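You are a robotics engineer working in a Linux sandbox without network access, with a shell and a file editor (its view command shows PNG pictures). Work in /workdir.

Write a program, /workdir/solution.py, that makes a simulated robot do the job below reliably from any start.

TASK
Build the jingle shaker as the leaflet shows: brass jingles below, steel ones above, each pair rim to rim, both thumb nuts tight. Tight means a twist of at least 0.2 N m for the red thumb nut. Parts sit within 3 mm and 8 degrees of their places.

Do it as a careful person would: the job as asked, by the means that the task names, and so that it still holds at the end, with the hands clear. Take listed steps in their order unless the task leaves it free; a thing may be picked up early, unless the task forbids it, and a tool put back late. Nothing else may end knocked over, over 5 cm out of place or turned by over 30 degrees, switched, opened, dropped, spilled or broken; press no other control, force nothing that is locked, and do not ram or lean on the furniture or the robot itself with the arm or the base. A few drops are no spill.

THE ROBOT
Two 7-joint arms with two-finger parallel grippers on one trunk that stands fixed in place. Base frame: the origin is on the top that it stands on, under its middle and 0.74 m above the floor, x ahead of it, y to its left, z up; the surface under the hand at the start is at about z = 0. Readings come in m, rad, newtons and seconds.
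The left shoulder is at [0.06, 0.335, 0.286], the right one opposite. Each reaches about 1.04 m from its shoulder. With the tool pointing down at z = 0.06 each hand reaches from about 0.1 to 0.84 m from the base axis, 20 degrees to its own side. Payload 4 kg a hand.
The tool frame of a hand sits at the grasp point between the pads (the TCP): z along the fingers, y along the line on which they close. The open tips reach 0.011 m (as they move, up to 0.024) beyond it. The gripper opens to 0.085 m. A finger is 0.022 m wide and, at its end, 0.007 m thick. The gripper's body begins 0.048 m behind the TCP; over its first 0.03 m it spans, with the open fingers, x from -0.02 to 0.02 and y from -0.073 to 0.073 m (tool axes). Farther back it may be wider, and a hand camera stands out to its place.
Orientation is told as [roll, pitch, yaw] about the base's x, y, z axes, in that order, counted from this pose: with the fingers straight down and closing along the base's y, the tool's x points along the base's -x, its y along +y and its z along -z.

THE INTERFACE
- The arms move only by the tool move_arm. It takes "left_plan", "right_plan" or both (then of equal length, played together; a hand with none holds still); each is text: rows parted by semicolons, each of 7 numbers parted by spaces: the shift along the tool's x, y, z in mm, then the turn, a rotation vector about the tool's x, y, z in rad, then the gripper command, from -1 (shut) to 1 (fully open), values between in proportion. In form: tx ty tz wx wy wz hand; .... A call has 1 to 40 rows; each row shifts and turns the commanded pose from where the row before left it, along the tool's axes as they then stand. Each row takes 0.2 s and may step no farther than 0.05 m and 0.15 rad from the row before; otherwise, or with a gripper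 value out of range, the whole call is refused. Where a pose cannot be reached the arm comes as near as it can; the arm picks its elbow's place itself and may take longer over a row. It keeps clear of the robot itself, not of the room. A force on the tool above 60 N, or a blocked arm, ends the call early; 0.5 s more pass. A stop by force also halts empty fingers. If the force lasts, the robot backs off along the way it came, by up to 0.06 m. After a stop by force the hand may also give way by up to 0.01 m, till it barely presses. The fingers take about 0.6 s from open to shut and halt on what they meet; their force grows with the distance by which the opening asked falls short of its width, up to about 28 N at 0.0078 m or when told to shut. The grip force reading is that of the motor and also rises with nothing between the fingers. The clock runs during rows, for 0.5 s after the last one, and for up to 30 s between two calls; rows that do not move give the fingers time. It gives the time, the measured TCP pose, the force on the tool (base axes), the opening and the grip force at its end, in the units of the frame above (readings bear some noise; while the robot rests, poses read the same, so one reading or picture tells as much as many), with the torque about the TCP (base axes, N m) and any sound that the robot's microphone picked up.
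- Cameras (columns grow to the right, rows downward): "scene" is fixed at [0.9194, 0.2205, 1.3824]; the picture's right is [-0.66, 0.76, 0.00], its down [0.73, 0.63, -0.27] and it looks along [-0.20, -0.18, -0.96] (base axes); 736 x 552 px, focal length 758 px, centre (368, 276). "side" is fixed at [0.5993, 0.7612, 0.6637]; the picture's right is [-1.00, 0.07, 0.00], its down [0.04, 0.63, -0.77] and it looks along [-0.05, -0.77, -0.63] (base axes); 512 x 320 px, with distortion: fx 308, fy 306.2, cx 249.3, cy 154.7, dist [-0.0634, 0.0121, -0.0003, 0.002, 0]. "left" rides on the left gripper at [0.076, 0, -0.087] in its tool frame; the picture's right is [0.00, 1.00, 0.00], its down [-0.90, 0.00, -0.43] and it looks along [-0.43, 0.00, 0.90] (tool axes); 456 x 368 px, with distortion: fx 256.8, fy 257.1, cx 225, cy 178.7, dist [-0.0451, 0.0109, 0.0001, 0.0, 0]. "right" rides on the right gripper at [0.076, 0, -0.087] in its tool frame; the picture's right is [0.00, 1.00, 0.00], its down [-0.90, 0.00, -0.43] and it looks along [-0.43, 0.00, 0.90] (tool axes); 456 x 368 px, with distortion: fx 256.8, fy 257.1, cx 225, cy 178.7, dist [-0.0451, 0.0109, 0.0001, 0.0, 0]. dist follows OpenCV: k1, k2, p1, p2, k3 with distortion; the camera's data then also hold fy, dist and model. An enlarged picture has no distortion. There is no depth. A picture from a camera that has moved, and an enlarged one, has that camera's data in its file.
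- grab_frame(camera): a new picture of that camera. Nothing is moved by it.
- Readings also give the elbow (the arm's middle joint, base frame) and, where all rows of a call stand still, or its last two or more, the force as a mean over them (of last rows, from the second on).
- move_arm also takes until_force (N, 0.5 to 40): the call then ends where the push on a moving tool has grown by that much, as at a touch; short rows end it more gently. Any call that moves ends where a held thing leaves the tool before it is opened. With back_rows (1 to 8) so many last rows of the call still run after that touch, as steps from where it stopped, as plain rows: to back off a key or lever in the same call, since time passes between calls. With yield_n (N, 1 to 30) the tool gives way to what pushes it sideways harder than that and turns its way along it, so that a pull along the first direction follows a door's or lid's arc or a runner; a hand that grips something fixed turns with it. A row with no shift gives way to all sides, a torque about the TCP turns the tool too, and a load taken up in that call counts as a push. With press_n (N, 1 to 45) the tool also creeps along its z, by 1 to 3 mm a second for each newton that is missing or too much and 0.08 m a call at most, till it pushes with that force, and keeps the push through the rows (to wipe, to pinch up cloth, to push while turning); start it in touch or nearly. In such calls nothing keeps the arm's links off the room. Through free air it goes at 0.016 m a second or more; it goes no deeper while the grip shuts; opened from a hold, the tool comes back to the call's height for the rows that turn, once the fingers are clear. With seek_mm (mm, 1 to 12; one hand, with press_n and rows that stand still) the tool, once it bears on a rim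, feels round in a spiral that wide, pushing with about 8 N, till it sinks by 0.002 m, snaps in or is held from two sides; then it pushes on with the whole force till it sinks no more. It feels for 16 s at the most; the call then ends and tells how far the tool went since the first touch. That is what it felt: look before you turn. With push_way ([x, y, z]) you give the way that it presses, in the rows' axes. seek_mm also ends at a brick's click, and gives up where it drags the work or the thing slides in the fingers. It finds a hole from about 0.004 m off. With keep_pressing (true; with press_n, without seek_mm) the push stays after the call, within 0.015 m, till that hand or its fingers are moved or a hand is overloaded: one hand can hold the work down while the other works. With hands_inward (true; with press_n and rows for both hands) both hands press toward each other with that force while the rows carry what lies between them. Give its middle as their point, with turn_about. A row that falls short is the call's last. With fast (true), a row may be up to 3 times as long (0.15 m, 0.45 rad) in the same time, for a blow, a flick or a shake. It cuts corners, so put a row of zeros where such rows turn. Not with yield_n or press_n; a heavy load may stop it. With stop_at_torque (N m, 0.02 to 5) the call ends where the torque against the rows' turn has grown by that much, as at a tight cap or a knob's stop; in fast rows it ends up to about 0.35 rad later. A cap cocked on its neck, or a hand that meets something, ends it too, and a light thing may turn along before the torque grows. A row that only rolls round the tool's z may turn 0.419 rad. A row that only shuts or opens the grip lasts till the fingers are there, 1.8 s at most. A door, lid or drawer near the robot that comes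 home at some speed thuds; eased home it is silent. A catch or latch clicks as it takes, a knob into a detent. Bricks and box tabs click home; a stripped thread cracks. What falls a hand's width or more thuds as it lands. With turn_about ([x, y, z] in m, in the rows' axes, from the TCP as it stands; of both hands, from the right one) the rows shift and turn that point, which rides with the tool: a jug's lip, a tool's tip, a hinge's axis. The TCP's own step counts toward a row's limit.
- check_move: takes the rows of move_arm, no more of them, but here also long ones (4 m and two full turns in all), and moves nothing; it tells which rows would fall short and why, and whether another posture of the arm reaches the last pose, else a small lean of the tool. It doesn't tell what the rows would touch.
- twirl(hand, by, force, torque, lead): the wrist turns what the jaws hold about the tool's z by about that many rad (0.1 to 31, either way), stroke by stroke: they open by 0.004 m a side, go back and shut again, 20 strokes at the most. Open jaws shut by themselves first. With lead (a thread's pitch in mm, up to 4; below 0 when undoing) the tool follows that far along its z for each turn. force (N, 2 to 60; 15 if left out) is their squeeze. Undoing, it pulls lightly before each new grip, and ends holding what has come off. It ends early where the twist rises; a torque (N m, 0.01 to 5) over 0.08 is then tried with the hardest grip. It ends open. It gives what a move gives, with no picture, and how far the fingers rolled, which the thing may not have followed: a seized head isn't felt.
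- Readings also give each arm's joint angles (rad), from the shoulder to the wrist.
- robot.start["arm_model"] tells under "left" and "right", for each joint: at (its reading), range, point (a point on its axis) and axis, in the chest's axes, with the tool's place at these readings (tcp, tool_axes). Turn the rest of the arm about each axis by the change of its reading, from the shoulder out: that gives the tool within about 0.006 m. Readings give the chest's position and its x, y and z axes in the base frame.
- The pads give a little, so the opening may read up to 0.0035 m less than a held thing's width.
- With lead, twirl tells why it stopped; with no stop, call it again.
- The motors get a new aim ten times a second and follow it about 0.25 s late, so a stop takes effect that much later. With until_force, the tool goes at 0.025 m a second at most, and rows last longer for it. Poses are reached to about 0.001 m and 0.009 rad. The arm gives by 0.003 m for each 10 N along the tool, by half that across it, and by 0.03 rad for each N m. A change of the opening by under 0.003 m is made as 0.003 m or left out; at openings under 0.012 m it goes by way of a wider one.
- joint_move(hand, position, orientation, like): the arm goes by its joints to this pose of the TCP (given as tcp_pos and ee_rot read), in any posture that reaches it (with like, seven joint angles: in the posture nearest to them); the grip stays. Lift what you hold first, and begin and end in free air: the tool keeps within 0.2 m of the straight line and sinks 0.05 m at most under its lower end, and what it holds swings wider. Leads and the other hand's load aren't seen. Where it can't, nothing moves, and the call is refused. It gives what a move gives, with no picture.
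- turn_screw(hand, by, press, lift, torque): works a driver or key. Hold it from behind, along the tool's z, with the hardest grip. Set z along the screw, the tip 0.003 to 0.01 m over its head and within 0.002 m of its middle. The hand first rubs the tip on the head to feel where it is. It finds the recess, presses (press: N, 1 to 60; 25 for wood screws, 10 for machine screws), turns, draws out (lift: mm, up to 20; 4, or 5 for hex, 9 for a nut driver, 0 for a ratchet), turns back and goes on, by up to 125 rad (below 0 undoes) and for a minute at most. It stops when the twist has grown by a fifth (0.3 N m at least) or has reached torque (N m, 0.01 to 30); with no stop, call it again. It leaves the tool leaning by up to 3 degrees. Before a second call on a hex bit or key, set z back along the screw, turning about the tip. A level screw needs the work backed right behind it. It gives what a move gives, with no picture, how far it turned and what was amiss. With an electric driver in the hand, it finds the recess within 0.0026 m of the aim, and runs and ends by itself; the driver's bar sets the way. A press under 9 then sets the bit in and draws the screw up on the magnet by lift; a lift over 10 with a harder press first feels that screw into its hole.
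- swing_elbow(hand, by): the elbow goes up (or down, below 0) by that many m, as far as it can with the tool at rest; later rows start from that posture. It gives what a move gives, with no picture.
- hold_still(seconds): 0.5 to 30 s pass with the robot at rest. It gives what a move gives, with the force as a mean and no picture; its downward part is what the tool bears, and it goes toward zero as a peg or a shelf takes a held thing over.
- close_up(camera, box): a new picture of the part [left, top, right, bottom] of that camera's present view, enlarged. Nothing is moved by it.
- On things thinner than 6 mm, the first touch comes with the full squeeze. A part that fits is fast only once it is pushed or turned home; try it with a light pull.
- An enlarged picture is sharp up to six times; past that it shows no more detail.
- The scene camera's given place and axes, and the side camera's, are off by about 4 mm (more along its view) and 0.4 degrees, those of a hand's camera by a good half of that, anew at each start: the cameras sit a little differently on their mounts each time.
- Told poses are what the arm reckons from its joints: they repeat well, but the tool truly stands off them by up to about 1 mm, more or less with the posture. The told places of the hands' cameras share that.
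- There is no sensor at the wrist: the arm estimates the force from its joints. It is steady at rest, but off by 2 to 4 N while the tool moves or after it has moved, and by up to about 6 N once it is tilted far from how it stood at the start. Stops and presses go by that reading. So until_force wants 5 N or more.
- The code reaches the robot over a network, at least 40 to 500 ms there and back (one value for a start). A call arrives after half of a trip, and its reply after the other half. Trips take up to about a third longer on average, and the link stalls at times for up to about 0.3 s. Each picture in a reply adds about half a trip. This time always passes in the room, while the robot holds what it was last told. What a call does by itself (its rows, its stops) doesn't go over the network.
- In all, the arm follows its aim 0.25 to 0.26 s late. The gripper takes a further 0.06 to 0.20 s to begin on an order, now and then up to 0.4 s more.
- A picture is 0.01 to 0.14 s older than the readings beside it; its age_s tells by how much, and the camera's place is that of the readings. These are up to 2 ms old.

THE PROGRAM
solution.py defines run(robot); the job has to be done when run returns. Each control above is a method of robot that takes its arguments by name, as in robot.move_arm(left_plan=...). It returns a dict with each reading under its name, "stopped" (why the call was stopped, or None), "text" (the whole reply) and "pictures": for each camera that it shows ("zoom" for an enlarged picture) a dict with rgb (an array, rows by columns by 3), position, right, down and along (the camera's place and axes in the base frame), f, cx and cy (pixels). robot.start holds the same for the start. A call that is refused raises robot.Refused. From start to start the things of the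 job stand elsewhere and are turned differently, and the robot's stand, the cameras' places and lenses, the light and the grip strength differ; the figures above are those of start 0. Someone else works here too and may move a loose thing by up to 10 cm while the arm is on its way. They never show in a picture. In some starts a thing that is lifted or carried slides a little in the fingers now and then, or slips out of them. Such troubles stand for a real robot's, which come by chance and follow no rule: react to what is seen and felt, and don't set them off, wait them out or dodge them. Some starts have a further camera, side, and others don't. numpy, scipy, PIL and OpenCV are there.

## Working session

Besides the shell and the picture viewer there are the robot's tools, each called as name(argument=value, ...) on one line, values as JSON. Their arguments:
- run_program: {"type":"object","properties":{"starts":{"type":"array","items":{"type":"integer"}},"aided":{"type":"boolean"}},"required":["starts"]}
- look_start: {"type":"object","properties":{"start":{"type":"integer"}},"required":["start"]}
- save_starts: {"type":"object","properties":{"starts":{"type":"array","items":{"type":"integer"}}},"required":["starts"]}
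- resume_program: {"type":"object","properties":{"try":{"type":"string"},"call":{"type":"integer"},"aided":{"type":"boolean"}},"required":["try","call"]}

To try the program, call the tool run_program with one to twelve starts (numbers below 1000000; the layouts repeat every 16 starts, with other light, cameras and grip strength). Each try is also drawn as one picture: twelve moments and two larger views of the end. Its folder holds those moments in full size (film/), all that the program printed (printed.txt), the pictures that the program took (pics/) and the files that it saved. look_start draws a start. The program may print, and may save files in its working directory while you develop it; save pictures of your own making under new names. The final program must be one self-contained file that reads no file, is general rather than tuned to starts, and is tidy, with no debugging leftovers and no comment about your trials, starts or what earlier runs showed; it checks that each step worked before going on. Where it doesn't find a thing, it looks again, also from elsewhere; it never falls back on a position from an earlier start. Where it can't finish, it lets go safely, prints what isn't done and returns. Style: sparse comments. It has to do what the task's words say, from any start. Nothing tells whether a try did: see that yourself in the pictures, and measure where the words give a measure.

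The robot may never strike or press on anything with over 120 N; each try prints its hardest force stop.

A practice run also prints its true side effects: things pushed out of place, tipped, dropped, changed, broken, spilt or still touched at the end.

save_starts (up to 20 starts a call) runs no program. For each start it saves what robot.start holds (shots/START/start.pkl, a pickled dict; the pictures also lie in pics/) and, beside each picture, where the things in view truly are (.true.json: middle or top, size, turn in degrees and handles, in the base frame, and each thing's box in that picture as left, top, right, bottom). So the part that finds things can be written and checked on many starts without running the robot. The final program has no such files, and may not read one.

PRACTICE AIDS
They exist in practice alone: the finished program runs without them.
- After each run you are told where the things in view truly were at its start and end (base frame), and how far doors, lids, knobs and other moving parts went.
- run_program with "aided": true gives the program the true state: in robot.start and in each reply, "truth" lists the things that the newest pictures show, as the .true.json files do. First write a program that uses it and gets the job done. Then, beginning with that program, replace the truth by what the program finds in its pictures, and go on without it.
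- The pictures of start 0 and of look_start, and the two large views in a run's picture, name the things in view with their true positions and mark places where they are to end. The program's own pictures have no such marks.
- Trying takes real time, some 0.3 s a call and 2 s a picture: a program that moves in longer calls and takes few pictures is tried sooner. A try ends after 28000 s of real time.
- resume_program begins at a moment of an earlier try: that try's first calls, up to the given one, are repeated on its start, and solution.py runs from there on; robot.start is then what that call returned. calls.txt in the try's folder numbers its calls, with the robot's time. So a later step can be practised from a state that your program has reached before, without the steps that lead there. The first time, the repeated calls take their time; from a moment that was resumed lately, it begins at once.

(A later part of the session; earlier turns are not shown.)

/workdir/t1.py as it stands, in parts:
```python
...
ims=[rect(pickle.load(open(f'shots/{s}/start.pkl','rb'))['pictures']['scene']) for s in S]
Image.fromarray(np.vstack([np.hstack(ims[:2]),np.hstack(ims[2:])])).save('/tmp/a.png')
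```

```bash
cd /workdir; head -5 runs/005*/printed.txt | cut -c1-1200; grep '^l' runs/005*/printed.txt | cut -d' ' -f3- | sed 's/ F .* q / q /' ; cat > dev.py <<'EOF'
import pickle, glob, numpy as np, cv2
from PIL import Image
def load(n):
    return pickle.load(open(sorted(glob.glob('/workdir/runs/%03d_*/log.pkl'%n))[0],'rb'))
def sheet(ims,out='/tmp/a.png',cols=4,labels=None,scale=1):
    ims=[cv2.resize(np.ascontiguousarray(i),None,fx=scale,fy=scale,interpolation=cv2.INTER_AREA if scale<1 else cv2.INTER_CUBIC) for i in ims]
    h=max(i.shape[0] for i in ims); w=max(i.shape[1] for i in ims)
    rows=-(-len(ims)//cols); M=np.zeros((rows*h,cols*w,3),np.uint8)
    for k,i in enumerate(ims):
        if i.ndim==2: i=np.dstack([i]*3)
        i=np.ascontiguousarray(i.astype(np.uint8))
        if labels is not None: cv2.putText(i,str(labels[k]),(3,14),0,0.45,(255,0,255),1)
        M[k//cols*h:k//cols*h+i.shape[0],k%cols*w:k%cols*w+i.shape[1]]=i
    Image.fromarray(M).save(out)
EOF
python3 -c "
from dev import *
L=load(5)
for i,p in enumerate(L):
    if i%7==0: print(p['hand'],round(p['yaw'],2),np.round(p['R'].T@(p['position']-p['tcp']),4))
sheet([p['rgb'] for p in L[:28]],'/tmp/a.png',7,[(i,p['tag']) for i,p in enumerate(L[:28])],0.6)
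sheet([p['rgb'] for p in L[28:48]],'/tmp/b.png',5,[(i+28,p['tag']) for i,p in enumerate(L[28:48])],0.8)
"
```

```text
{'stopped': None, 'text': 'left hand would fall short: row 1 (row 1: joint 4 at its end (1 is at the shoulder); short by 0.234 m and 0.0 rad; no clear posture reaches the last pose from here)', 'left hand would fall short': 'row 1 (row 1: joint 4 at its end (1 is at the shoulder); short by 0.234 m and 0.0 rad; no clear posture reaches the last pose from here)', 'pictures': {}}
{'stopped': None, 'text': 'left hand would fall short: row 1, 2 (row 1: joint 6, 7 at its end (1 is at the shoulder); short by 0.001 m and 0.506 rad; another posture of the arm reaches the last pose)', 'left hand would fall short': 'row 1, 2 (row 1: joint 6, 7 at its end (1 is at the shoulder); short by 0.001 m and 0.506 rad; another posture of the arm reaches the last pose)', 'pictures': {}}
{'stopped': None, 'text': 'left hand would fall short: row 1 (row 1: the arm would meet the other arm; short by 0.086 m and 0.0 rad; no clear posture reaches the last pose from here; it does with the tool turned by [-0.524, 0.0, 0.0] rad about the base axes)', 'left hand would fall short': 'row 1 (row 1: the arm would meet the other arm; short by 0.086 m and 0.0 rad; no clear posture reaches the last pose from here; it does with the tool turned by [-0.524, 0.0, 0.0] rad about the base axes)', 'pictures': {}}
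{'stopped': None, 'text': 'every row is in reach', 'every row is in reach': '', 'pictures': {}}
{'stopped': None, 'text': 'left hand would fall short: row 1 (row 1: joint 4 at its end (1 is at the shoulder); short by 0.115 m and 0.0 rad; no clear posture reaches the last pose from here)', 'left hand would fall short': 'row 1 (row 1: joint 4 at its end (1 is at the shoulder); short by 0.115 m and 0.0 rad; no clear posture reaches the last pose from here)', 'pictures': {}}
4.8 p [0.4371 0.1419 0.2805] err [-0.1 -0.2  0.1] [2 4 6] q [ 0.09  0.34 -0.51  1.58  0.17  1.27  1.91]  
6.9 p [0.5134 0.0008 0.1994] err [ 0.9 -0.2 -0.6] [-2  2  0] q [ 0.43  0.71 -0.38  1.22  0.25  1.25  1.36]  
9.2 p [0.4172 0.0526 0.141 ] err [-0.1 -0.5 -0. ] [-2  2  0] q [ 0.39  0.56 -0.39  1.73  0.26  0.9   1.27]  
11.7 p [ 0.5967 -0.0675  0.1407] err [ 0.3  0.1 -0.3] [-2  2  0] q [ 0.53  1.04 -0.34  0.72  0.3   1.41  1.41]  
14.1 p [0.4625 0.0227 0.1303] err [ 0.4 -0.2  0.3] [-2  2  0] q [ 0.41  0.68 -0.38  1.54  0.28  0.97  1.28]  
15.8 p [ 0.5071 -0.0073  0.1295] err [ 0.2 -0.  -0.5] [-2  2  0] q [ 0.46  0.78 -0.35  1.33  0.27  1.08  1.32]  
17.5 p [ 0.5519 -0.0375  0.1296] err [ 0.3 -0.  -0.4] [-2  2  0] q [ 0.49  0.9  -0.34  1.07  0.28  1.21  1.36]  
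21.1 p [ 0.4712 -0.0076  0.1996] err [ 0.4 -0.5 -0.4] [0 4 3] q [ 0.69  0.61  0.01  1.35 -0.01  1.18 -0.09]  
23.3 p [0.3898 0.0474 0.1406] err [ 0.2 -0.3 -0.4] [0 4 3] q [ 0.7   0.49 -0.    1.8  -0.    0.86 -0.11]  
25.8 p [ 0.5689 -0.0733  0.1404] err [ 0.3 -0.3 -0.6] [1 5 3] q [ 0.67  0.96  0.01  0.85 -0.01  1.33 -0.07]  
28.1 p [0.4343 0.0178 0.1292] err [-0.   0.3 -0.8] [-2  1  2] q [ 0.7   0.6   0.02  1.63 -0.01  0.91 -0.09]  
29.7 p [ 0.4789 -0.0124  0.1293] err [-0.2  0.3 -0.7] [-1  3  2] q [ 0.69  0.71  0.02  1.42 -0.02  1.02 -0.08]  
31.4 p [ 0.5239 -0.0429  0.129 ] err [ 0.  -0.1 -1. ] [-1  3  2] q [ 0.68  0.83  0.02  1.18 -0.02  1.14 -0.07]  
35.1 p [ 0.4792 -0.0488  0.1988] err [ 0.3 -0.1 -1.2] [-2 -3 -2] q [ 0.94  0.7   0.4   1.23 -0.27  1.26 -1.52]  
37.5 p [0.3953 0.0193 0.1404] err [ 0.3 -0.7 -0.6] [-1 -2  0] q [ 1.01  0.55  0.39  1.74 -0.25  0.91 -1.49]  
40.0 p [ 0.5742 -0.101   0.1396] err [ 0.2 -0.2 -1.4] [-2  1  0] q [ 0.81  1.04  0.36  0.72 -0.31  1.42 -1.54]  
42.3 p [ 0.44   -0.0104  0.129 ] err [ 0.3 -0.2 -1. ] [-1 -2  0] q [ 0.97  0.67  0.39  1.55 -0.29  0.98 -1.46]  
44.0 p [ 0.4846 -0.0406  0.1282] err [ 0.1 -0.2 -1.8] [0 0 0] q [ 0.92  0.78  0.39  1.34 -0.3   1.09 -1.47]  
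45.6 p [ 0.5296 -0.0703  0.1286] err [ 0.3  0.3 -1.4] [ 0  0 -2] q [ 0.87  0.9   0.38  1.08 -0.31  1.22 -1.49]  
49.3 p [ 0.5207 -0.0409  0.1987] err [ 0.1 -0.3 -1.3] [-3  4  0] q [ 1.    0.83  0.74  1.1  -0.53  1.39 -2.89]  
51.7 p [0.4226 0.0256 0.1389] err [-0.1  0.2 -2.1] [-1  3  0] q [ 1.18  0.66  0.78  1.69 -0.53  1.02 -2.77]  
54.3 p [ 0.6018 -0.0951  0.1391] err [-0.   0.3 -1.9] [-2  5 -2] q [ 0.82  1.14  0.7   0.56 -0.63  1.56 -3.02]  
56.7 p [ 0.4678 -0.0048  0.1278] err [ 0.3  0.  -2.2] [-1  3 -2] q [ 1.1   0.77  0.73  1.49 -0.56  1.09 -2.79]  
58.4 p [ 0.5126 -0.0349  0.1279] err [ 0.3  0.1 -2.1] [-1  3 -2] q [ 1.02  0.87  0.72  1.26 -0.57  1.21 -2.84]  
60.1 p [ 0.5571 -0.0657  0.1278] err [ 0.1 -0.5 -2.2] [-3  4 -2] q [ 0.94  0.99  0.7   0.98 -0.59  1.34 -2.9 ]  
64.8 p [0.4996 0.0998 0.1979] err [-0.4 -0.2 -2.1] [-3 -2 -2] q [ 0.57  0.53  0.15  1.5  -0.09  1.11 -0.4 ]  
66.5 p [0.5174 0.1097 0.0884] err [-0.6 -0.3 -1.6] [-1 -2  2] q [ 0.52  0.7   0.13  1.6  -0.11  0.84 -0.35]  
68.6 p [0.4693 0.2251 0.0886] err [-0.7  0.1 -1.4] [-3 -2  2] q [ 0.35  0.56  0.14  1.9  -0.12  0.68 -0.13]  
70.8 p [0.3344 0.2293 0.0881] err [-0.6 -0.7 -1.9] [-1 -2  2] q [ 0.45  0.36  0.14  2.32 -0.11  0.46 -0.23]  
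73.9 p [0.6529 0.2961 0.0879] err [-1.1  0.1 -2.1] [-1 -2  2] q [ 0.12  0.87  0.13  1.23 -0.12  1.04  0.02]  
76.2 p [0.4741 0.3078 0.0883] err [-1.9 -0.2 -1.7] [-1 -2  2] q [ 0.13  0.55  0.11  1.93 -0.1   0.67  0.04]  
78.1 p [0.5686 0.3201 0.0885] err [-1.4  0.1 -1.5] [-1 -2  2] q [ 0.1   0.7   0.14  1.6  -0.12  0.85  0.09]  
80.0 p [0.4657 0.3794 0.0882] err [-2.3 -0.6 -1.8] [-1 -3  2] q [-0.04  0.54  0.13  1.95 -0.11  0.66  0.23]  
82.2 p [0.5687 0.2496 0.0883] err [-1.3 -0.4 -1.7] [-1 -2  2] q [ 0.24  0.72  0.14  1.57 -0.12  0.86 -0.06]  
84.3 p [0.4684 0.2998 0.1785] err [-1.6 -0.2 -1.5] [-1 -2  2] q [ 0.18  0.38  0.15  1.83 -0.08  0.93  0.  ]  
88.3 p [0.5471 0.1396 0.0883] err [-0.9 -0.4 -1.7] [0 5 5] q [ 0.22  0.76 -0.26  1.52  0.22  0.9   1.02]  
90.4 p [0.4985 0.2549 0.0882] err [-1.5 -0.1 -1.8] [0 2 3] q [-0.    0.62 -0.25  1.81  0.22  0.74  1.2 ]  
92.4 p [0.3629 0.259  0.0878] err [-2.1 -1.  -2.2] [0 2 3] q [ 0.01  0.42 -0.27  2.24  0.22  0.51  1.11]  
95.5 p [0.682  0.3258 0.0883] err [-2.  -0.2 -1.7] [0 4 3] q [-0.11  0.96 -0.26  1.07  0.24  1.14  1.42]  
97.8 p [0.5035 0.3371 0.0879] err [-2.5 -0.9 -2.1] [0 2 3] q [-0.2   0.62 -0.26  1.82  0.22  0.74  1.38]  
99.7 p [0.5974 0.3492 0.0876] err [-2.6 -0.8 -2.4] [0 4 3] q [-0.19  0.78 -0.26  1.46  0.23  0.93  1.43]  
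101.6 p [0.4956 0.4093 0.0883] err [-2.4 -0.7 -1.7] [0 2 3] q [-0.37  0.62 -0.28  1.82  0.24  0.74  1.53]  
103.9 p [0.5978 0.2797 0.0881] err [-2.2 -0.3 -1.9] [0 2 3] q [-0.06  0.79 -0.26  1.45  0.23  0.94  1.3 ]  
106.0 p [0.4975 0.3296 0.1785] err [-2.5 -0.4 -1.5] [0 2 3] q [-0.23  0.47 -0.32  1.72  0.17  0.98  1.41]  
108.4 p [0.3973 0.4492 0.2982] err [-2.7 -0.8 -1.8] [-3 -1  0] q [-0.88  0.19 -0.64  1.72  0.12  1.27  2.36]  
left 0.98 [ 0.0749  0.0001 -0.0873]
left 2.55 [ 0.075   0.0002 -0.0866]
left 4.12 [ 0.0749 -0.0001 -0.087 ]
left 5.69 [ 0.0751  0.0002 -0.0871]
left 3.14 [ 0.0747  0.0001 -0.0869]
left 3.14 [ 0.0749  0.0001 -0.0871]
left 1.57 [ 0.0748  0.     -0.0871]
right -0.59 [ 0.0768 -0.0002 -0.087 ]
right -3.74 [ 0.0769 -0.0004 -0.0866]
right -5.31 [ 0.0765 -0.0001 -0.0868]
```

View /tmp/a.png

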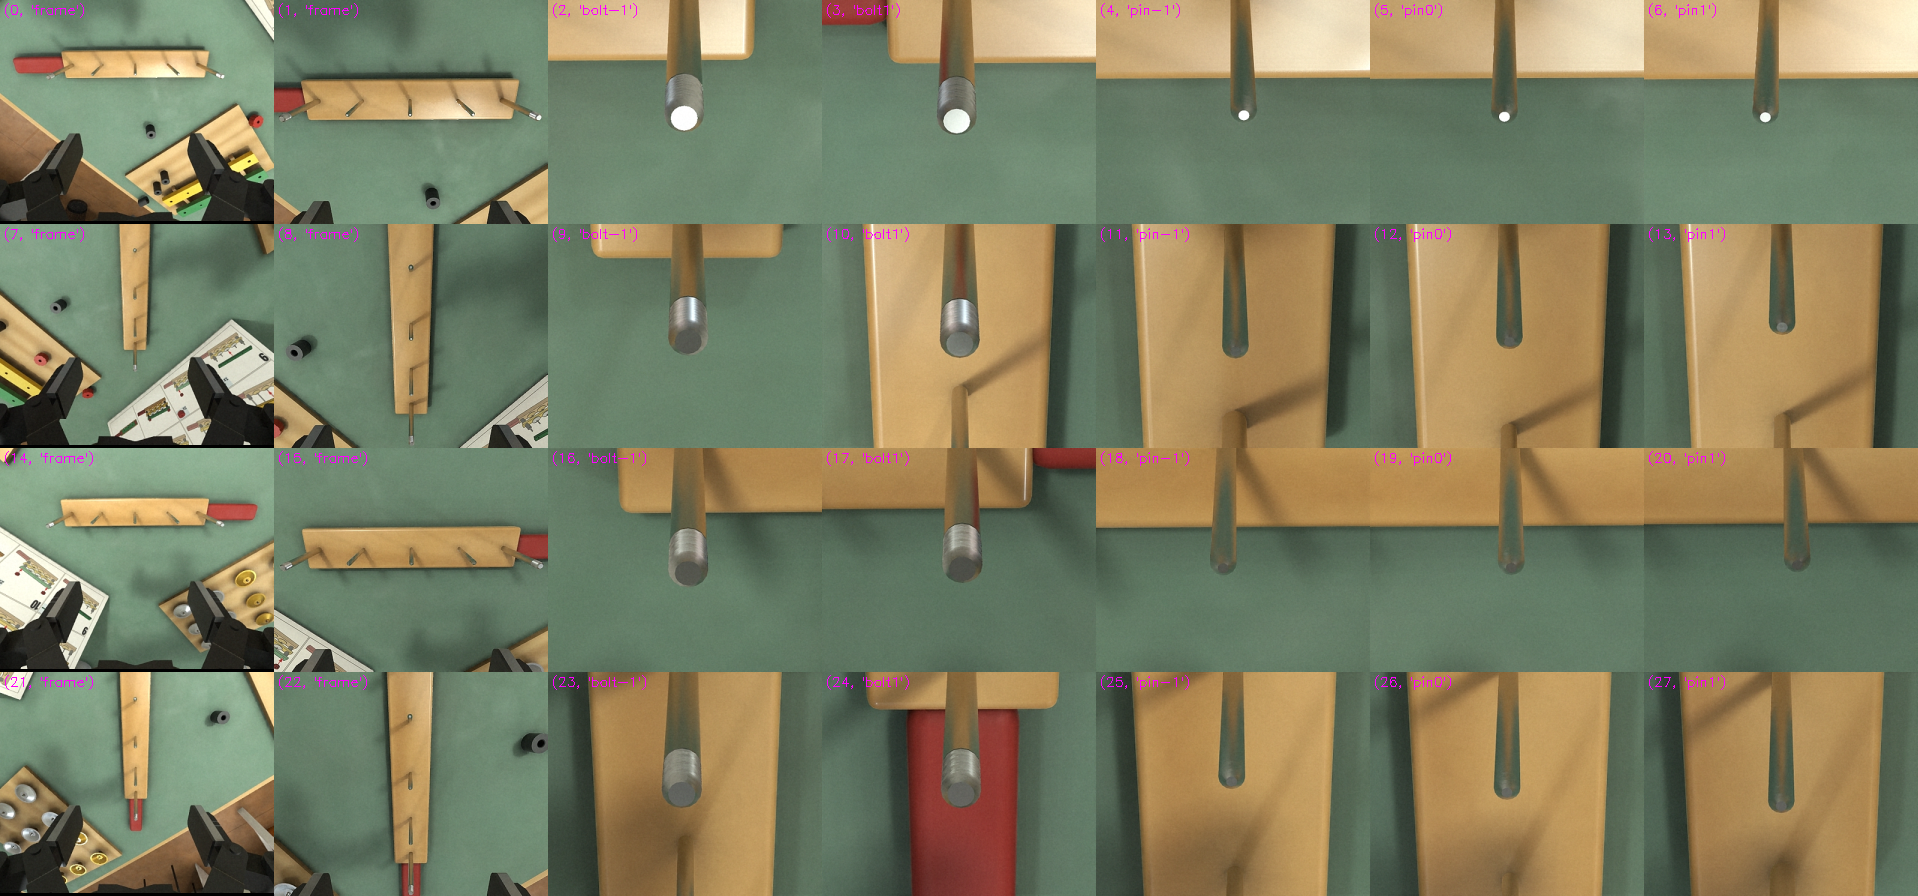

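View /tmp/b.png

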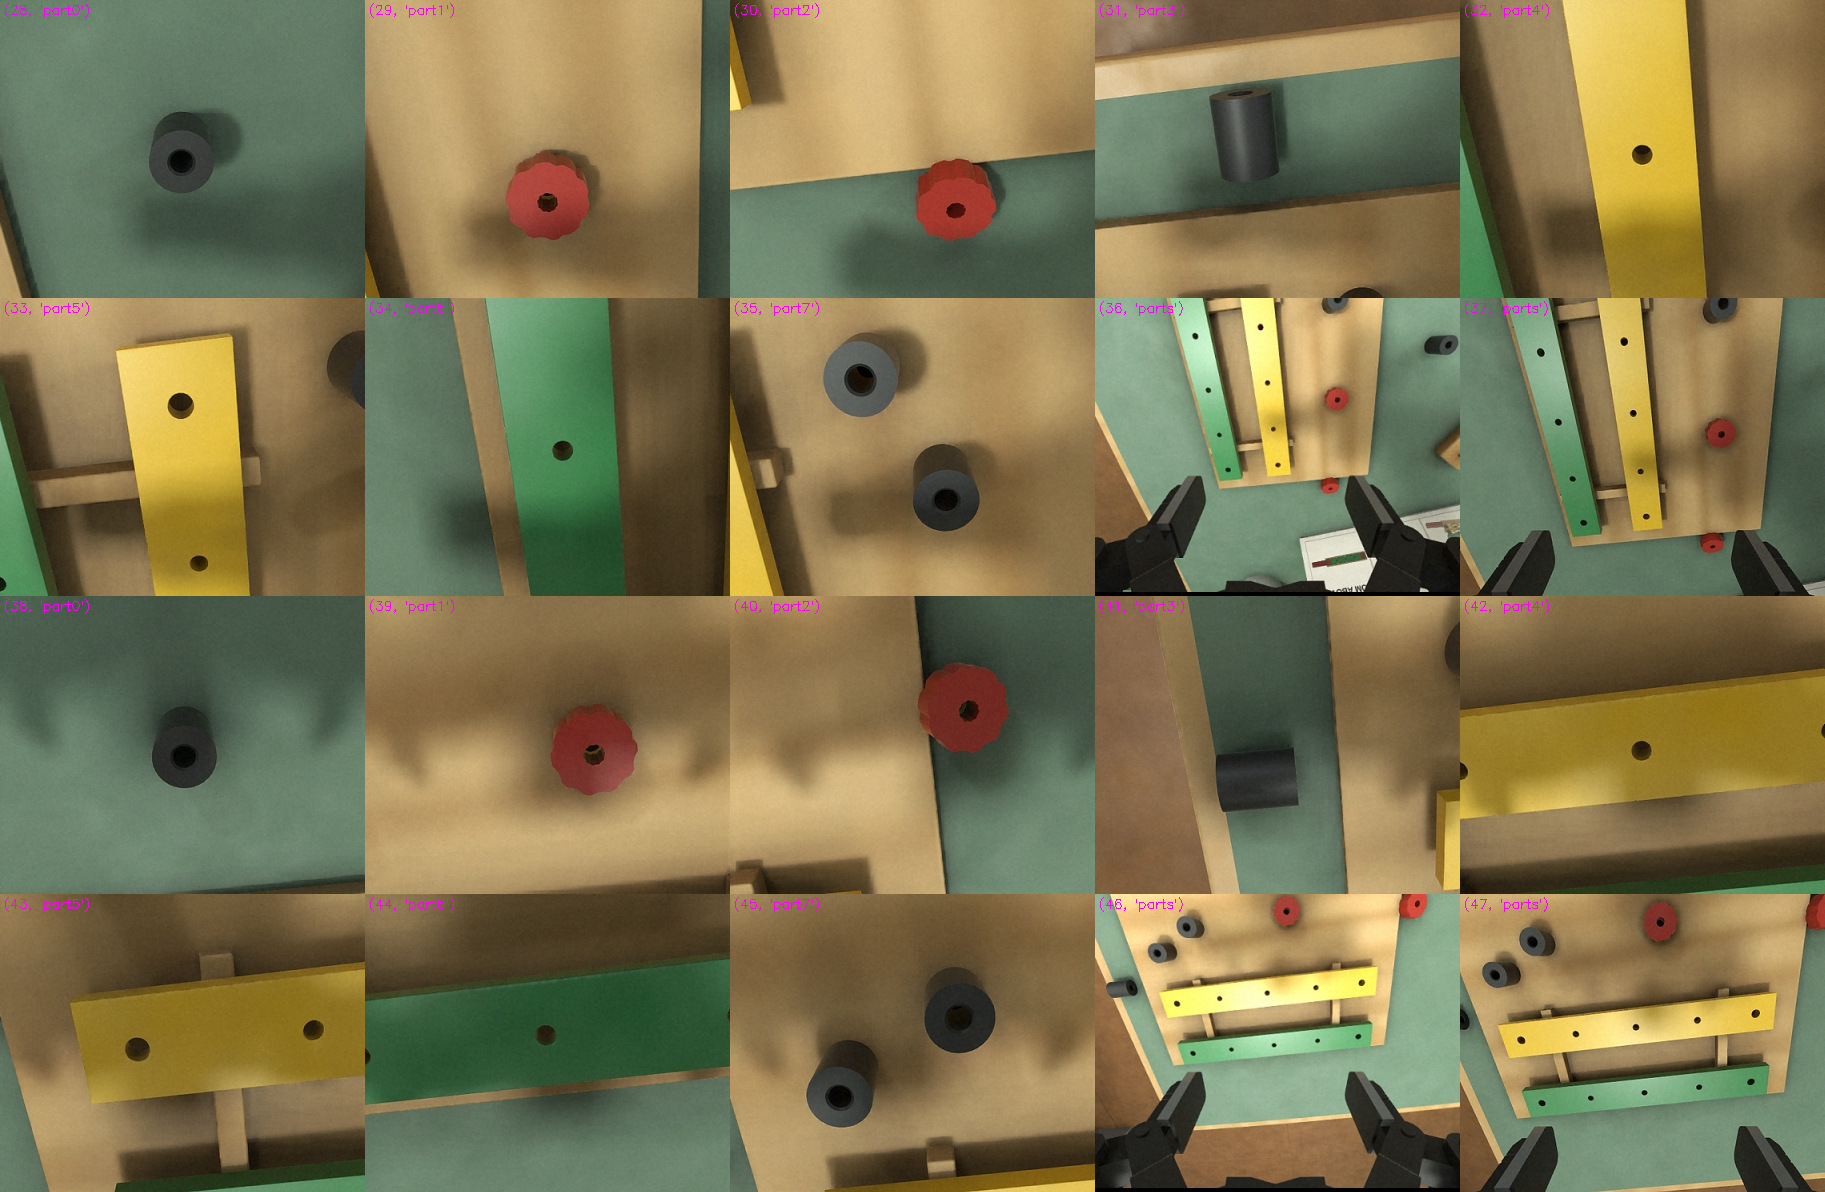

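```bash
cd /workdir; cat > vis.py <<'EOF'
import cv2
import numpy as np
from scipy import ndimage
from scipy.spatial.transform import Rotation

UP = np.array([0.0, 0.0, 1.0])


def unit(v):
    v = np.asarray(v, float)
    return v / (np.linalg.norm(v, axis=-1, keepdims=True) + 1e-12)


def turn(v):
    return Rotation.from_rotvec(v).as_matrix()


def heading(a):
    return np.array([np.cos(a), np.sin(a), 0.0])


def wrap(a):
    return (a + np.pi) % (2 * np.pi) - np.pi


def across(axis):
    a = unit(np.cross(axis, [0.3, 0.9, 0.1] if abs(axis[1]) < 0.8 else [1.0, 0.0, 0.0]))
    return a, np.cross(axis, a)


class View:
    """A picture with its camera; `fix` is the mounting error in the camera's own axes."""

    def __init__(self, pic, fix=None):
        self.rgb = np.asarray(pic["rgb"], np.float32)
        self.h, self.w = self.rgb.shape[:2]
        u, _, vt = np.linalg.svd(np.column_stack([pic["right"], pic["down"], pic["along"]]))
        self.told_R, self.told_p = u @ vt, np.array(pic["position"], float)
        self.f = np.array([pic["f"], pic.get("fy", pic["f"])], float)
        self.c = np.array([pic["cx"], pic["cy"]], float) - 0.5
        self.dist = np.array(pic.get("dist", np.zeros(5)), float)
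        self.mask = None
        self.correct(np.zeros(6) if fix is None else fix)

    def correct(self, fix):
        self.p = self.told_p + self.told_R @ fix[:3]
        self.R = self.told_R @ turn(fix[3:])

    def bend(self, q):
        if not self.dist.any():
            return q
        k1, k2, p1, p2, k3 = self.dist
        x, y = q[..., 0], q[..., 1]
        r = np.minimum(x * x + y * y, 2.0)
        k = 1 + r * (k1 + r * (k2 + r * k3))
        return np.stack([x * k + 2 * p1 * x * y + p2 * (r + 2 * x * x),
                         y * k + 2 * p2 * x * y + p1 * (r + 2 * y * y)], -1)

    def px(self, points):
        q = (np.asarray(points, float) - self.p) @ self.R
        return self.bend(q[..., :2] / np.maximum(q[..., 2:], 1e-3)) * self.f + self.c

    def ray(self, uv):
        want = (np.asarray(uv, float) - self.c) / self.f
        q = want.copy()
        for _ in range(6):
            q += want - self.bend(q)
        return unit(np.concatenate([q, np.ones_like(q[..., :1])], -1) @ self.R.T)

    def hit(self, uv, z):
        d = self.ray(uv)
        return self.p + d * (z - self.p[2]) / np.minimum(d[..., 2:], -1e-3)

    def inside(self, uv, margin=0):
        return ((uv[..., 0] >= margin) & (uv[..., 0] <= self.w - 1 - margin)
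                & (uv[..., 1] >= margin) & (uv[..., 1] <= self.h - 1 - margin))

    def sample(self, uv, image=None):
        image = self.rgb if image is None else image
        flat = np.clip(uv, -1e4, 1e4).astype(np.float32).reshape(-1, 2)
        n = len(flat)
        flat = np.concatenate([flat, np.zeros((-n % 1024, 2), np.float32)]).reshape(-1, 1024, 2)
        out = cv2.remap(image, flat, None, cv2.INTER_LINEAR, borderMode=cv2.BORDER_REPLICATE)
        return out.reshape(-1, *image.shape[2:])[:n].reshape(*uv.shape[:-1], *image.shape[2:])

    def scale(self, point):
        """Pixels per metre at a point."""
        return self.f[0] / max((point - self.p) @ self.R[:, 2], 1e-3)


def arc(centre, axis, r, eye, part="all", n=40):
    """Points and tangents of a circle, or of its half that is near to or far from the eye."""
    a = eye - centre
    a = unit(a - (a @ axis) * axis + 1e-9)
    b = np.cross(axis, a)
    lo, hi = {"all": (0, 2 * np.pi), "near": (-1.35, 1.35), "far": (np.pi - 1.35, np.pi + 1.35)}[part]
    t = (lo + (hi - lo) * (np.arange(n) + 0.5) / n)[:, None]
    return centre + r * (np.cos(t) * a + np.sin(t) * b), np.cos(t) * b - np.sin(t) * a


def line(a, b, n):
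    t = ((np.arange(n) + 0.5) / n)[:, None]
    return a + t * (b - a), np.tile(unit(b - a), (n, 1))


def flanks(a, b, r, eye, n):
    """The two outline edges of a cylinder."""
    axis = unit(b - a)
    e = eye - a
    e = e - (e @ axis) * axis
    d = max(np.linalg.norm(e), 1.05 * r)
    e = unit(e + 1e-9)
    s = r / d
    return [line(a + o, b + o, n) for o in (r * (s * e + k * np.sqrt(1 - s * s) * np.cross(axis, e)) for k in (-1, 1))]


def join(edges):
    return np.concatenate([e[0] for e in edges]), np.concatenate([e[1] for e in edges])


def profiles(view, points, tangents, reach):
    """Edge strength along each point's normal, for offsets -reach..reach in pixels."""
    uv = view.px(points)
    t = unit(view.px(points + 1e-4 * tangents) - uv)
    n = t[:, ::-1] * [-1, 1]
    d = np.arange(-reach - 3, reach + 4)
    at = uv[:, None] + d[None, :, None] * n[:, None]
    colour = sum(view.sample(at + k * t[:, None]) for k in (-2, -1, 0, 1, 2)) / 5
    g = ndimage.gaussian_filter1d(colour, 0.9, axis=1, order=1, mode="nearest")
    shade = g.mean(-1, keepdims=True)
    g = np.sqrt(shade[..., 0] ** 2 + 3 * ((g - shade) ** 2).sum(-1)) * 130 / (colour.mean(-1) + 40)
    free = view.inside(at, 2)
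    if view.mask is not None:
        free &= view.sample(at, view.mask) < 0.5
    return uv, n, (g * free)[:, 3:-3], free[:, reach + 3]


def peaks(g, shift, width):
    """Offset and strength of the best edge near the expected offset."""
    reach = g.shape[1] // 2
    d = np.arange(-reach, reach + 1)
    top = np.zeros_like(g, bool)
    top[:, 1:-1] = (g[:, 1:-1] > g[:, :-2]) & (g[:, 1:-1] >= g[:, 2:])
    score = top * g / (g + 6) * np.exp(-0.5 * ((d - shift[:, None]) / width) ** 2)
    k = np.clip(score.argmax(1), 1, 2 * reach - 1)
    i = np.arange(len(g))
    a, b, c = g[i, k - 1], g[i, k], g[i, k + 1]
    return d[k] + np.clip(0.5 * (a - c) / np.minimum(a - 2 * b + c, -1e-6), -0.5, 0.5), b * top[i, k]


def linearise(views, model, x, sigma, reach):
    G, J, free = [], [], []
    for view in views:
        uv, n, g, ok = profiles(view, *model(x, view), reach)
        cols = []
        for k in range(len(x)):
            y = x.copy()
            y[k] += 0.01 * sigma[k]
            cols.append(((view.px(model(y, view)[0]) - uv) * n).sum(1) * 100)
        G.append(g[ok])
        J.append(np.column_stack(cols)[ok])
        free.append(ok)
    return np.concatenate(G), np.concatenate(J), np.concatenate(free)


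def search(views, model, x, spans):
    """Best edge match on a grid over the parameters that have a span."""
    x, spans = np.array(x, float), np.array(spans, float)
    used = np.flatnonzero(spans)
    sigma = np.where(spans > 0, spans, 1e-6)
    J = linearise(views, model, x, sigma, 1)[1][:, used]
    if len(J) < 8:
        return x
    moves = np.percentile(np.abs(J), 90, axis=0)
    reach = int(min(np.linalg.norm(J, axis=1).max(), 120)) + 3
    G, J, _ = linearise(views, model, x, sigma, reach)
    pitch = max(1.0, (np.prod(2 * moves + 1) / 12000) ** (1 / len(used)))
    G = np.maximum(G - ndimage.uniform_filter1d(G, 9, axis=1), 0)
    G = ndimage.gaussian_filter1d(G / (G + 3), 0.6 * pitch + 0.3, axis=1).astype(np.float32)
    axes = [np.linspace(-1, 1, 2 * int(np.ceil(m / pitch)) + 1) for m in moves]
    grid = np.stack(np.meshgrid(*axes, indexing="ij"), -1).reshape(-1, len(used)).astype(np.float32)
    k = np.clip(np.rint(grid @ J[:, used].T.astype(np.float32)).astype(np.int32) + reach, 0, 2 * reach)
    score = G[np.arange(len(G)), k].mean(1) * (1 - 0.05 * (grid ** 2).sum(1))
    x[used] += grid[score.argmax()] * spans[used]
    return x


def refine(views, model, x, sigma, widths=(3.0, 2.0, 1.5), prior=None):
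    """Robust fit of a model's edges; gives the parameters and the share of edge points met."""
    x, sigma = np.array(x, float), np.array(sigma, float)
    prior = x.copy() if prior is None else np.array(prior, float)
    share = 0.0
    for width in widths:
        G, J, free = linearise(views, model, x, sigma, int(2.5 * width) + 3)
        if len(G) < max(8, 0.15 * len(free)):
            return x, 0.0
        step = np.zeros(len(x))
        for _ in range(5):
            d, g = peaks(G, J @ step, width)
            w = g / (g + 4) * np.maximum(1 - ((d - J @ step) / (1.5 * width)) ** 2, 0) ** 2
            step = np.linalg.solve(J.T @ (J * w[:, None]) + np.eye(len(x)), J.T @ (w * d) + (prior - x) / sigma)
        x = x + step * sigma
        share = float(np.mean((np.abs(d - J @ step) < 1.0) & (g > 2.0)))
    return x, share
EOF
cat >> dev.py <<'EOF'
def draw(view,P,col=(255,0,255),im=None,s=1):
    if im is None:
        im=cv2.resize(view.rgb.astype(np.uint8),None,fx=s,fy=s,interpolation=cv2.INTER_CUBIC)
    for u,v in (view.px(P)+0.5)*s-0.5:
        if 0<=u<im.shape[1]-1 and 0<=v<im.shape[0]-1: im[int(round(v)),int(round(u))]=col
    return im
EOF
python3 -c "
from dev import *
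L=load(5)
ims=[L[i]['rgb'][90:250,150:310] for i in (2,10,17,24,4,13,19,26)]
sheet(ims,scale=2.8)
"
```

```text
(no output)
```

View /tmp/a.png

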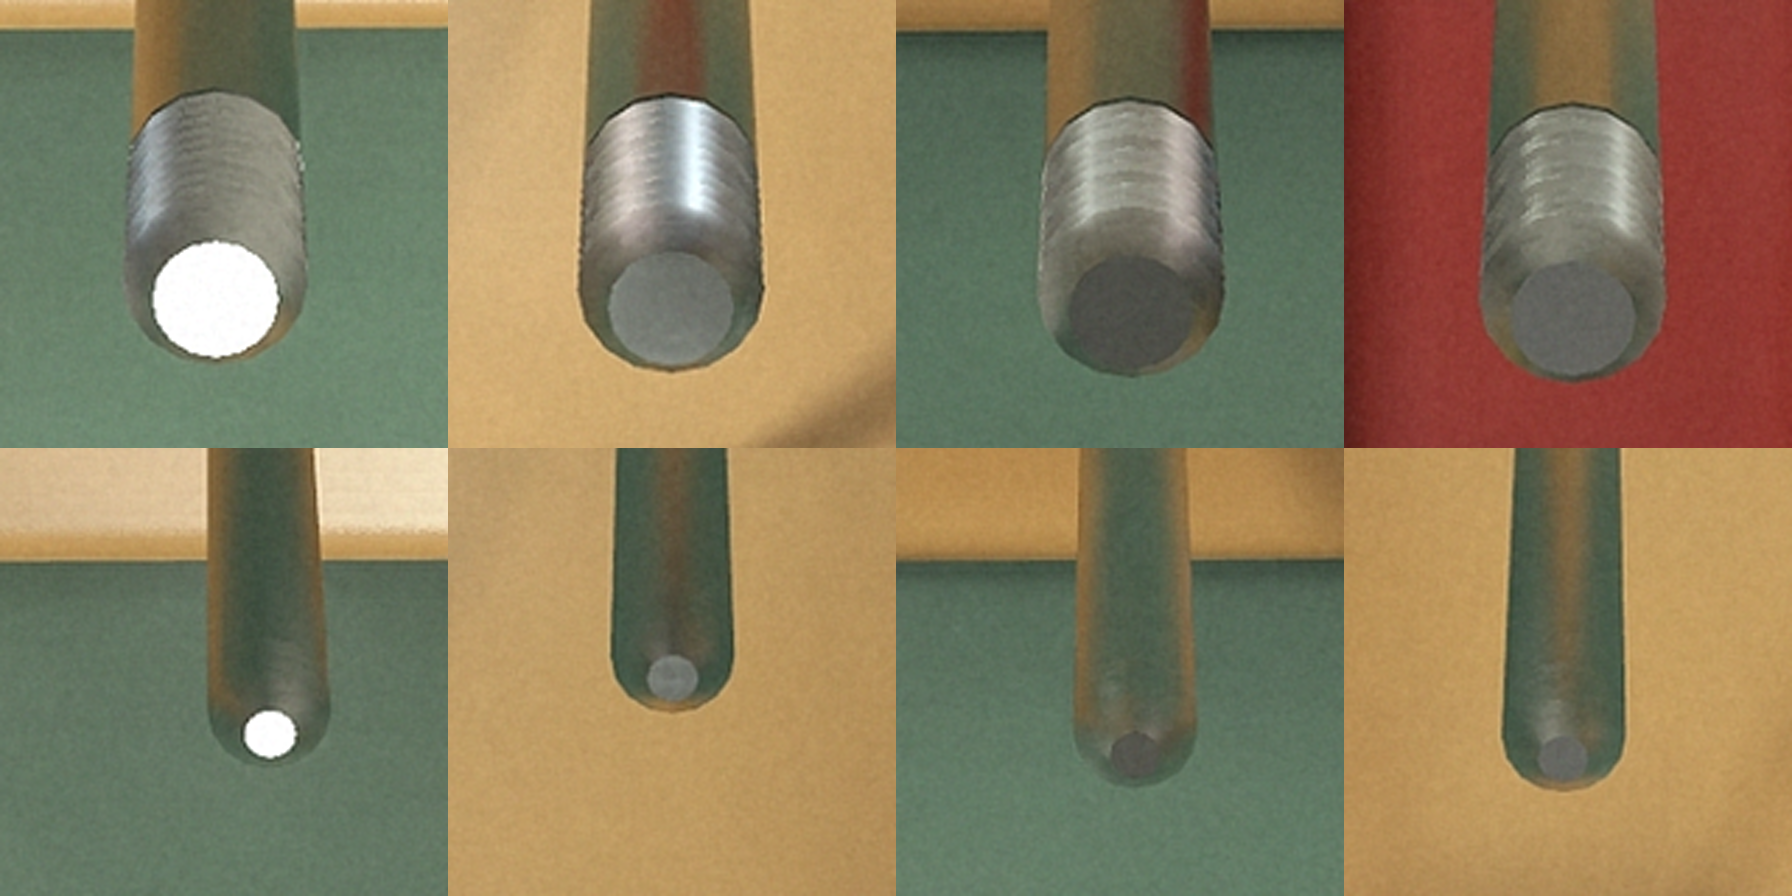

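```bash
cd /workdir; cat > t2.py <<'EOF'
from dev import *; from vis import *
from scipy.optimize import least_squares
L=load(5)
a=np.radians(-34); u=heading(a); c=np.array([0.533,-0.049,0])-0.045*u
def post(tip,sh,eye,bolt):
    r0,r1,d1,d2=sh
    E=[arc(tip,UP,r0,eye,'all',30),arc(tip-d1*UP,UP,r1,eye,'far',16)]+flanks(tip-d1*UP,tip-0.03*UP,r1,eye,20)
    if bolt: E.append(arc(tip-d2*UP,UP,r1,eye,'near',16))
    return join(E)
obs=[]; ims=[]
for i,p in enumerate(L):
    t=p['tag']
    if not t.startswith(('bolt','pin')): continue
    bolt=t[0]=='b'; s=int(t[4:] if bolt else t[3:])
    tip=c+s*(0.108 if bolt else 0.054)*u+UP*(0.101 if bolt else 0.09)
    sh=np.array([0.0021,0.003,0.0015,0.010] if bolt else [0.0008,0.002,0.002,0])
    v=View(p)
    m=lambda x,v: post(np.r_[x[:2],tip[2]],sh,v.p,bolt)
    x=search([v],m,tip[:2],[0.006,0.006])
    m2=lambda x,v: post(np.r_[x[:2],tip[2]],x[2:],v.p,bolt)
    x,q=refine([v],m2,np.r_[x,sh],[0.002,0.002,0.0005,0.0005,0.001,0.002],(5,3,2,1.5))
    print(i,p['hand'],t,np.round(x*1000,2),round(q,2))
    obs.append((p['hand'],t,v,v.px(np.r_[x[:2],tip[2]]),tip))
    ims.append(draw(v,m2(x,v)[0])[60:300,130:330])
sheet(ims,cols=9)
for h in ('left','right'):
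    O=[o for o in obs if o[0]==h]; names=sorted({o[1] for o in O}); T0=np.array([[o[4] for o in O if o[1]==n][0] for n in names])
    def res(x):
        T=T0+x[6:].reshape(-1,3); r=[]
        for _,t,v,uv,_ in O:
            v.correct(x[:6]); P=T[names.index(t)]; r+=list((v.px(P)-uv)/v.scale(P)*1e4)
        r+=list(x[:3]/0.003)+list(x[3:6]/0.005)+[(T[names.index('bolt1'),2]+T[names.index('bolt-1'),2]-0.202)/0.0005]
        return np.array(r)
    s=least_squares(res,np.zeros(6+T0.size),x_scale=1e-3)
    T=T0+s.x[6:].reshape(-1,3)
    print(h,np.round(s.x[:6]*1000,2)); print(np.round(s.fun[:-7].reshape(-1,2)/10,2).T)
    for n,t in zip(names,T): print(n,np.round(t*1000,2),np.round([(t-c)@u*1000,np.cross(u,t-c)[2]*1000],2))
EOF
python3 t2.py
```

```text
2 left bolt-1 [407.48  38.46   2.05   3.     2.02  10.74] 0.81
3 left bolt1 [586.88 -82.14   2.04   3.     2.1   10.69] 0.89
4 left pin-1 [450.45   9.     0.85   2.     1.93   0.  ] 1.0
5 left pin0 [496.82 -22.24   0.84   1.99   2.55   0.  ] 0.9
6 left pin1 [543.28 -53.21   0.84   1.98   2.51   0.  ] 0.87
9 left bolt-1 [403.7   37.34   1.99   3.     1.49  10.66] 0.99
10 left bolt1 [583.02 -83.15   2.05   2.98   1.78  10.98] 0.9
11 left pin-1 [446.97   7.95   0.92   1.98   2.31   0.  ] 0.87
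12 left pin0 [493.71 -23.22   0.8    1.97   1.91   0.  ] 0.97
13 left pin1 [540.36 -54.4    0.81   1.96   1.83   0.  ] 1.0
16 left bolt-1 [404.86  33.46   2.     3.02   1.54  10.67] 0.97
17 left bolt1 [584.24 -86.8    2.09   3.01   1.88  11.01] 0.84
18 left pin-1 [448.6    4.98   0.79   2.     1.94   0.  ] 0.99
19 left pin0 [494.82 -26.28   0.78   2.     1.98   0.  ] 0.98
20 left pin1 [541.28 -57.42   0.79   2.     1.95   0.  ] 0.99
23 left bolt-1 [408.75  34.89   2.02   3.     1.72  10.87] 0.95
24 left bolt1 [588.39 -85.73   2.08   3.04   1.92  10.93] 0.91
25 left pin-1 [451.42   5.97   0.8    1.97   1.94   0.  ] 0.98
26 left pin0 [498.   -25.39   0.91   1.97   2.29   0.  ] 0.85
27 left pin1 [544.52 -56.39   0.81   1.97   1.92   0.  ] 0.93
50 right bolt-1 [404.37  33.82   2.12   3.     1.91  11.29] 0.87
51 right bolt1 [583.89 -86.18   2.1    3.06   1.98  11.04] 0.87
54 right bolt-1 [403.97  39.08   2.45   2.97  -1.1    7.84] 0.78
55 right bolt1 [582.71 -82.03   2.     3.03   1.57  10.69] 0.96
58 right bolt-1 [407.5   39.16   2.01   3.02   1.52  10.71] 0.96
59 right bolt1 [587.12 -81.27   2.03   2.99   1.58  10.88] 0.98
62 right bolt-1 [408.78  34.9    2.08   2.97   2.01   8.88] 0.72
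63 right bolt1 [ 5.8723e+02 -8.6270e+01  2.5200e+00  2.9600e+00 -5.2000e-01  1.1900e+01] 0.6
left [-0.3  -2.41  0.76  1.07 -0.24 -0.08]
[[ 0.05  0.09  0.1   0.02 -0.09  0.02 -0.04 -0.17  0.04  0.02  0.    0.18
  -0.14  0.06  0.07 -0.13 -0.14  0.01  0.05 -0.  ]
 [ 0.07  0.17 -0.    0.06 -0.   -0.01 -0.07 -0.23 -0.04  0.1  -0.1   0.07
   0.2   0.08 -0.02  0.04 -0.17  0.04 -0.09 -0.07]]
bolt-1 [406.21  36.05 100.99] [-107.68   -0.39]
bolt1 [585.63 -84.44 101.03] [1.0845e+02 5.0000e-02]
pin-1 [449.37   6.96  88.91] [-55.62  -0.37]
pin0 [495.83 -24.28  88.94] [ 0.36 -0.29]
pin1 [542.34 -55.34  88.91] [ 5.629e+01 -3.000e-02]
right [ 2.8   0.01  4.43 -0.34  1.32 -0.3 ]
[[ 0.33 -0.41  0.05  0.1  -0.27  0.17  0.13 -0.09]
 [-0.22 -0.34  0.59 -0.08 -0.3  -0.13 -0.06  0.55]]
bolt-1 [406.13  36.71 101.19] [-108.11    0.11]
bolt1 [585.23 -83.92 100.87] [107.83   0.26]
```

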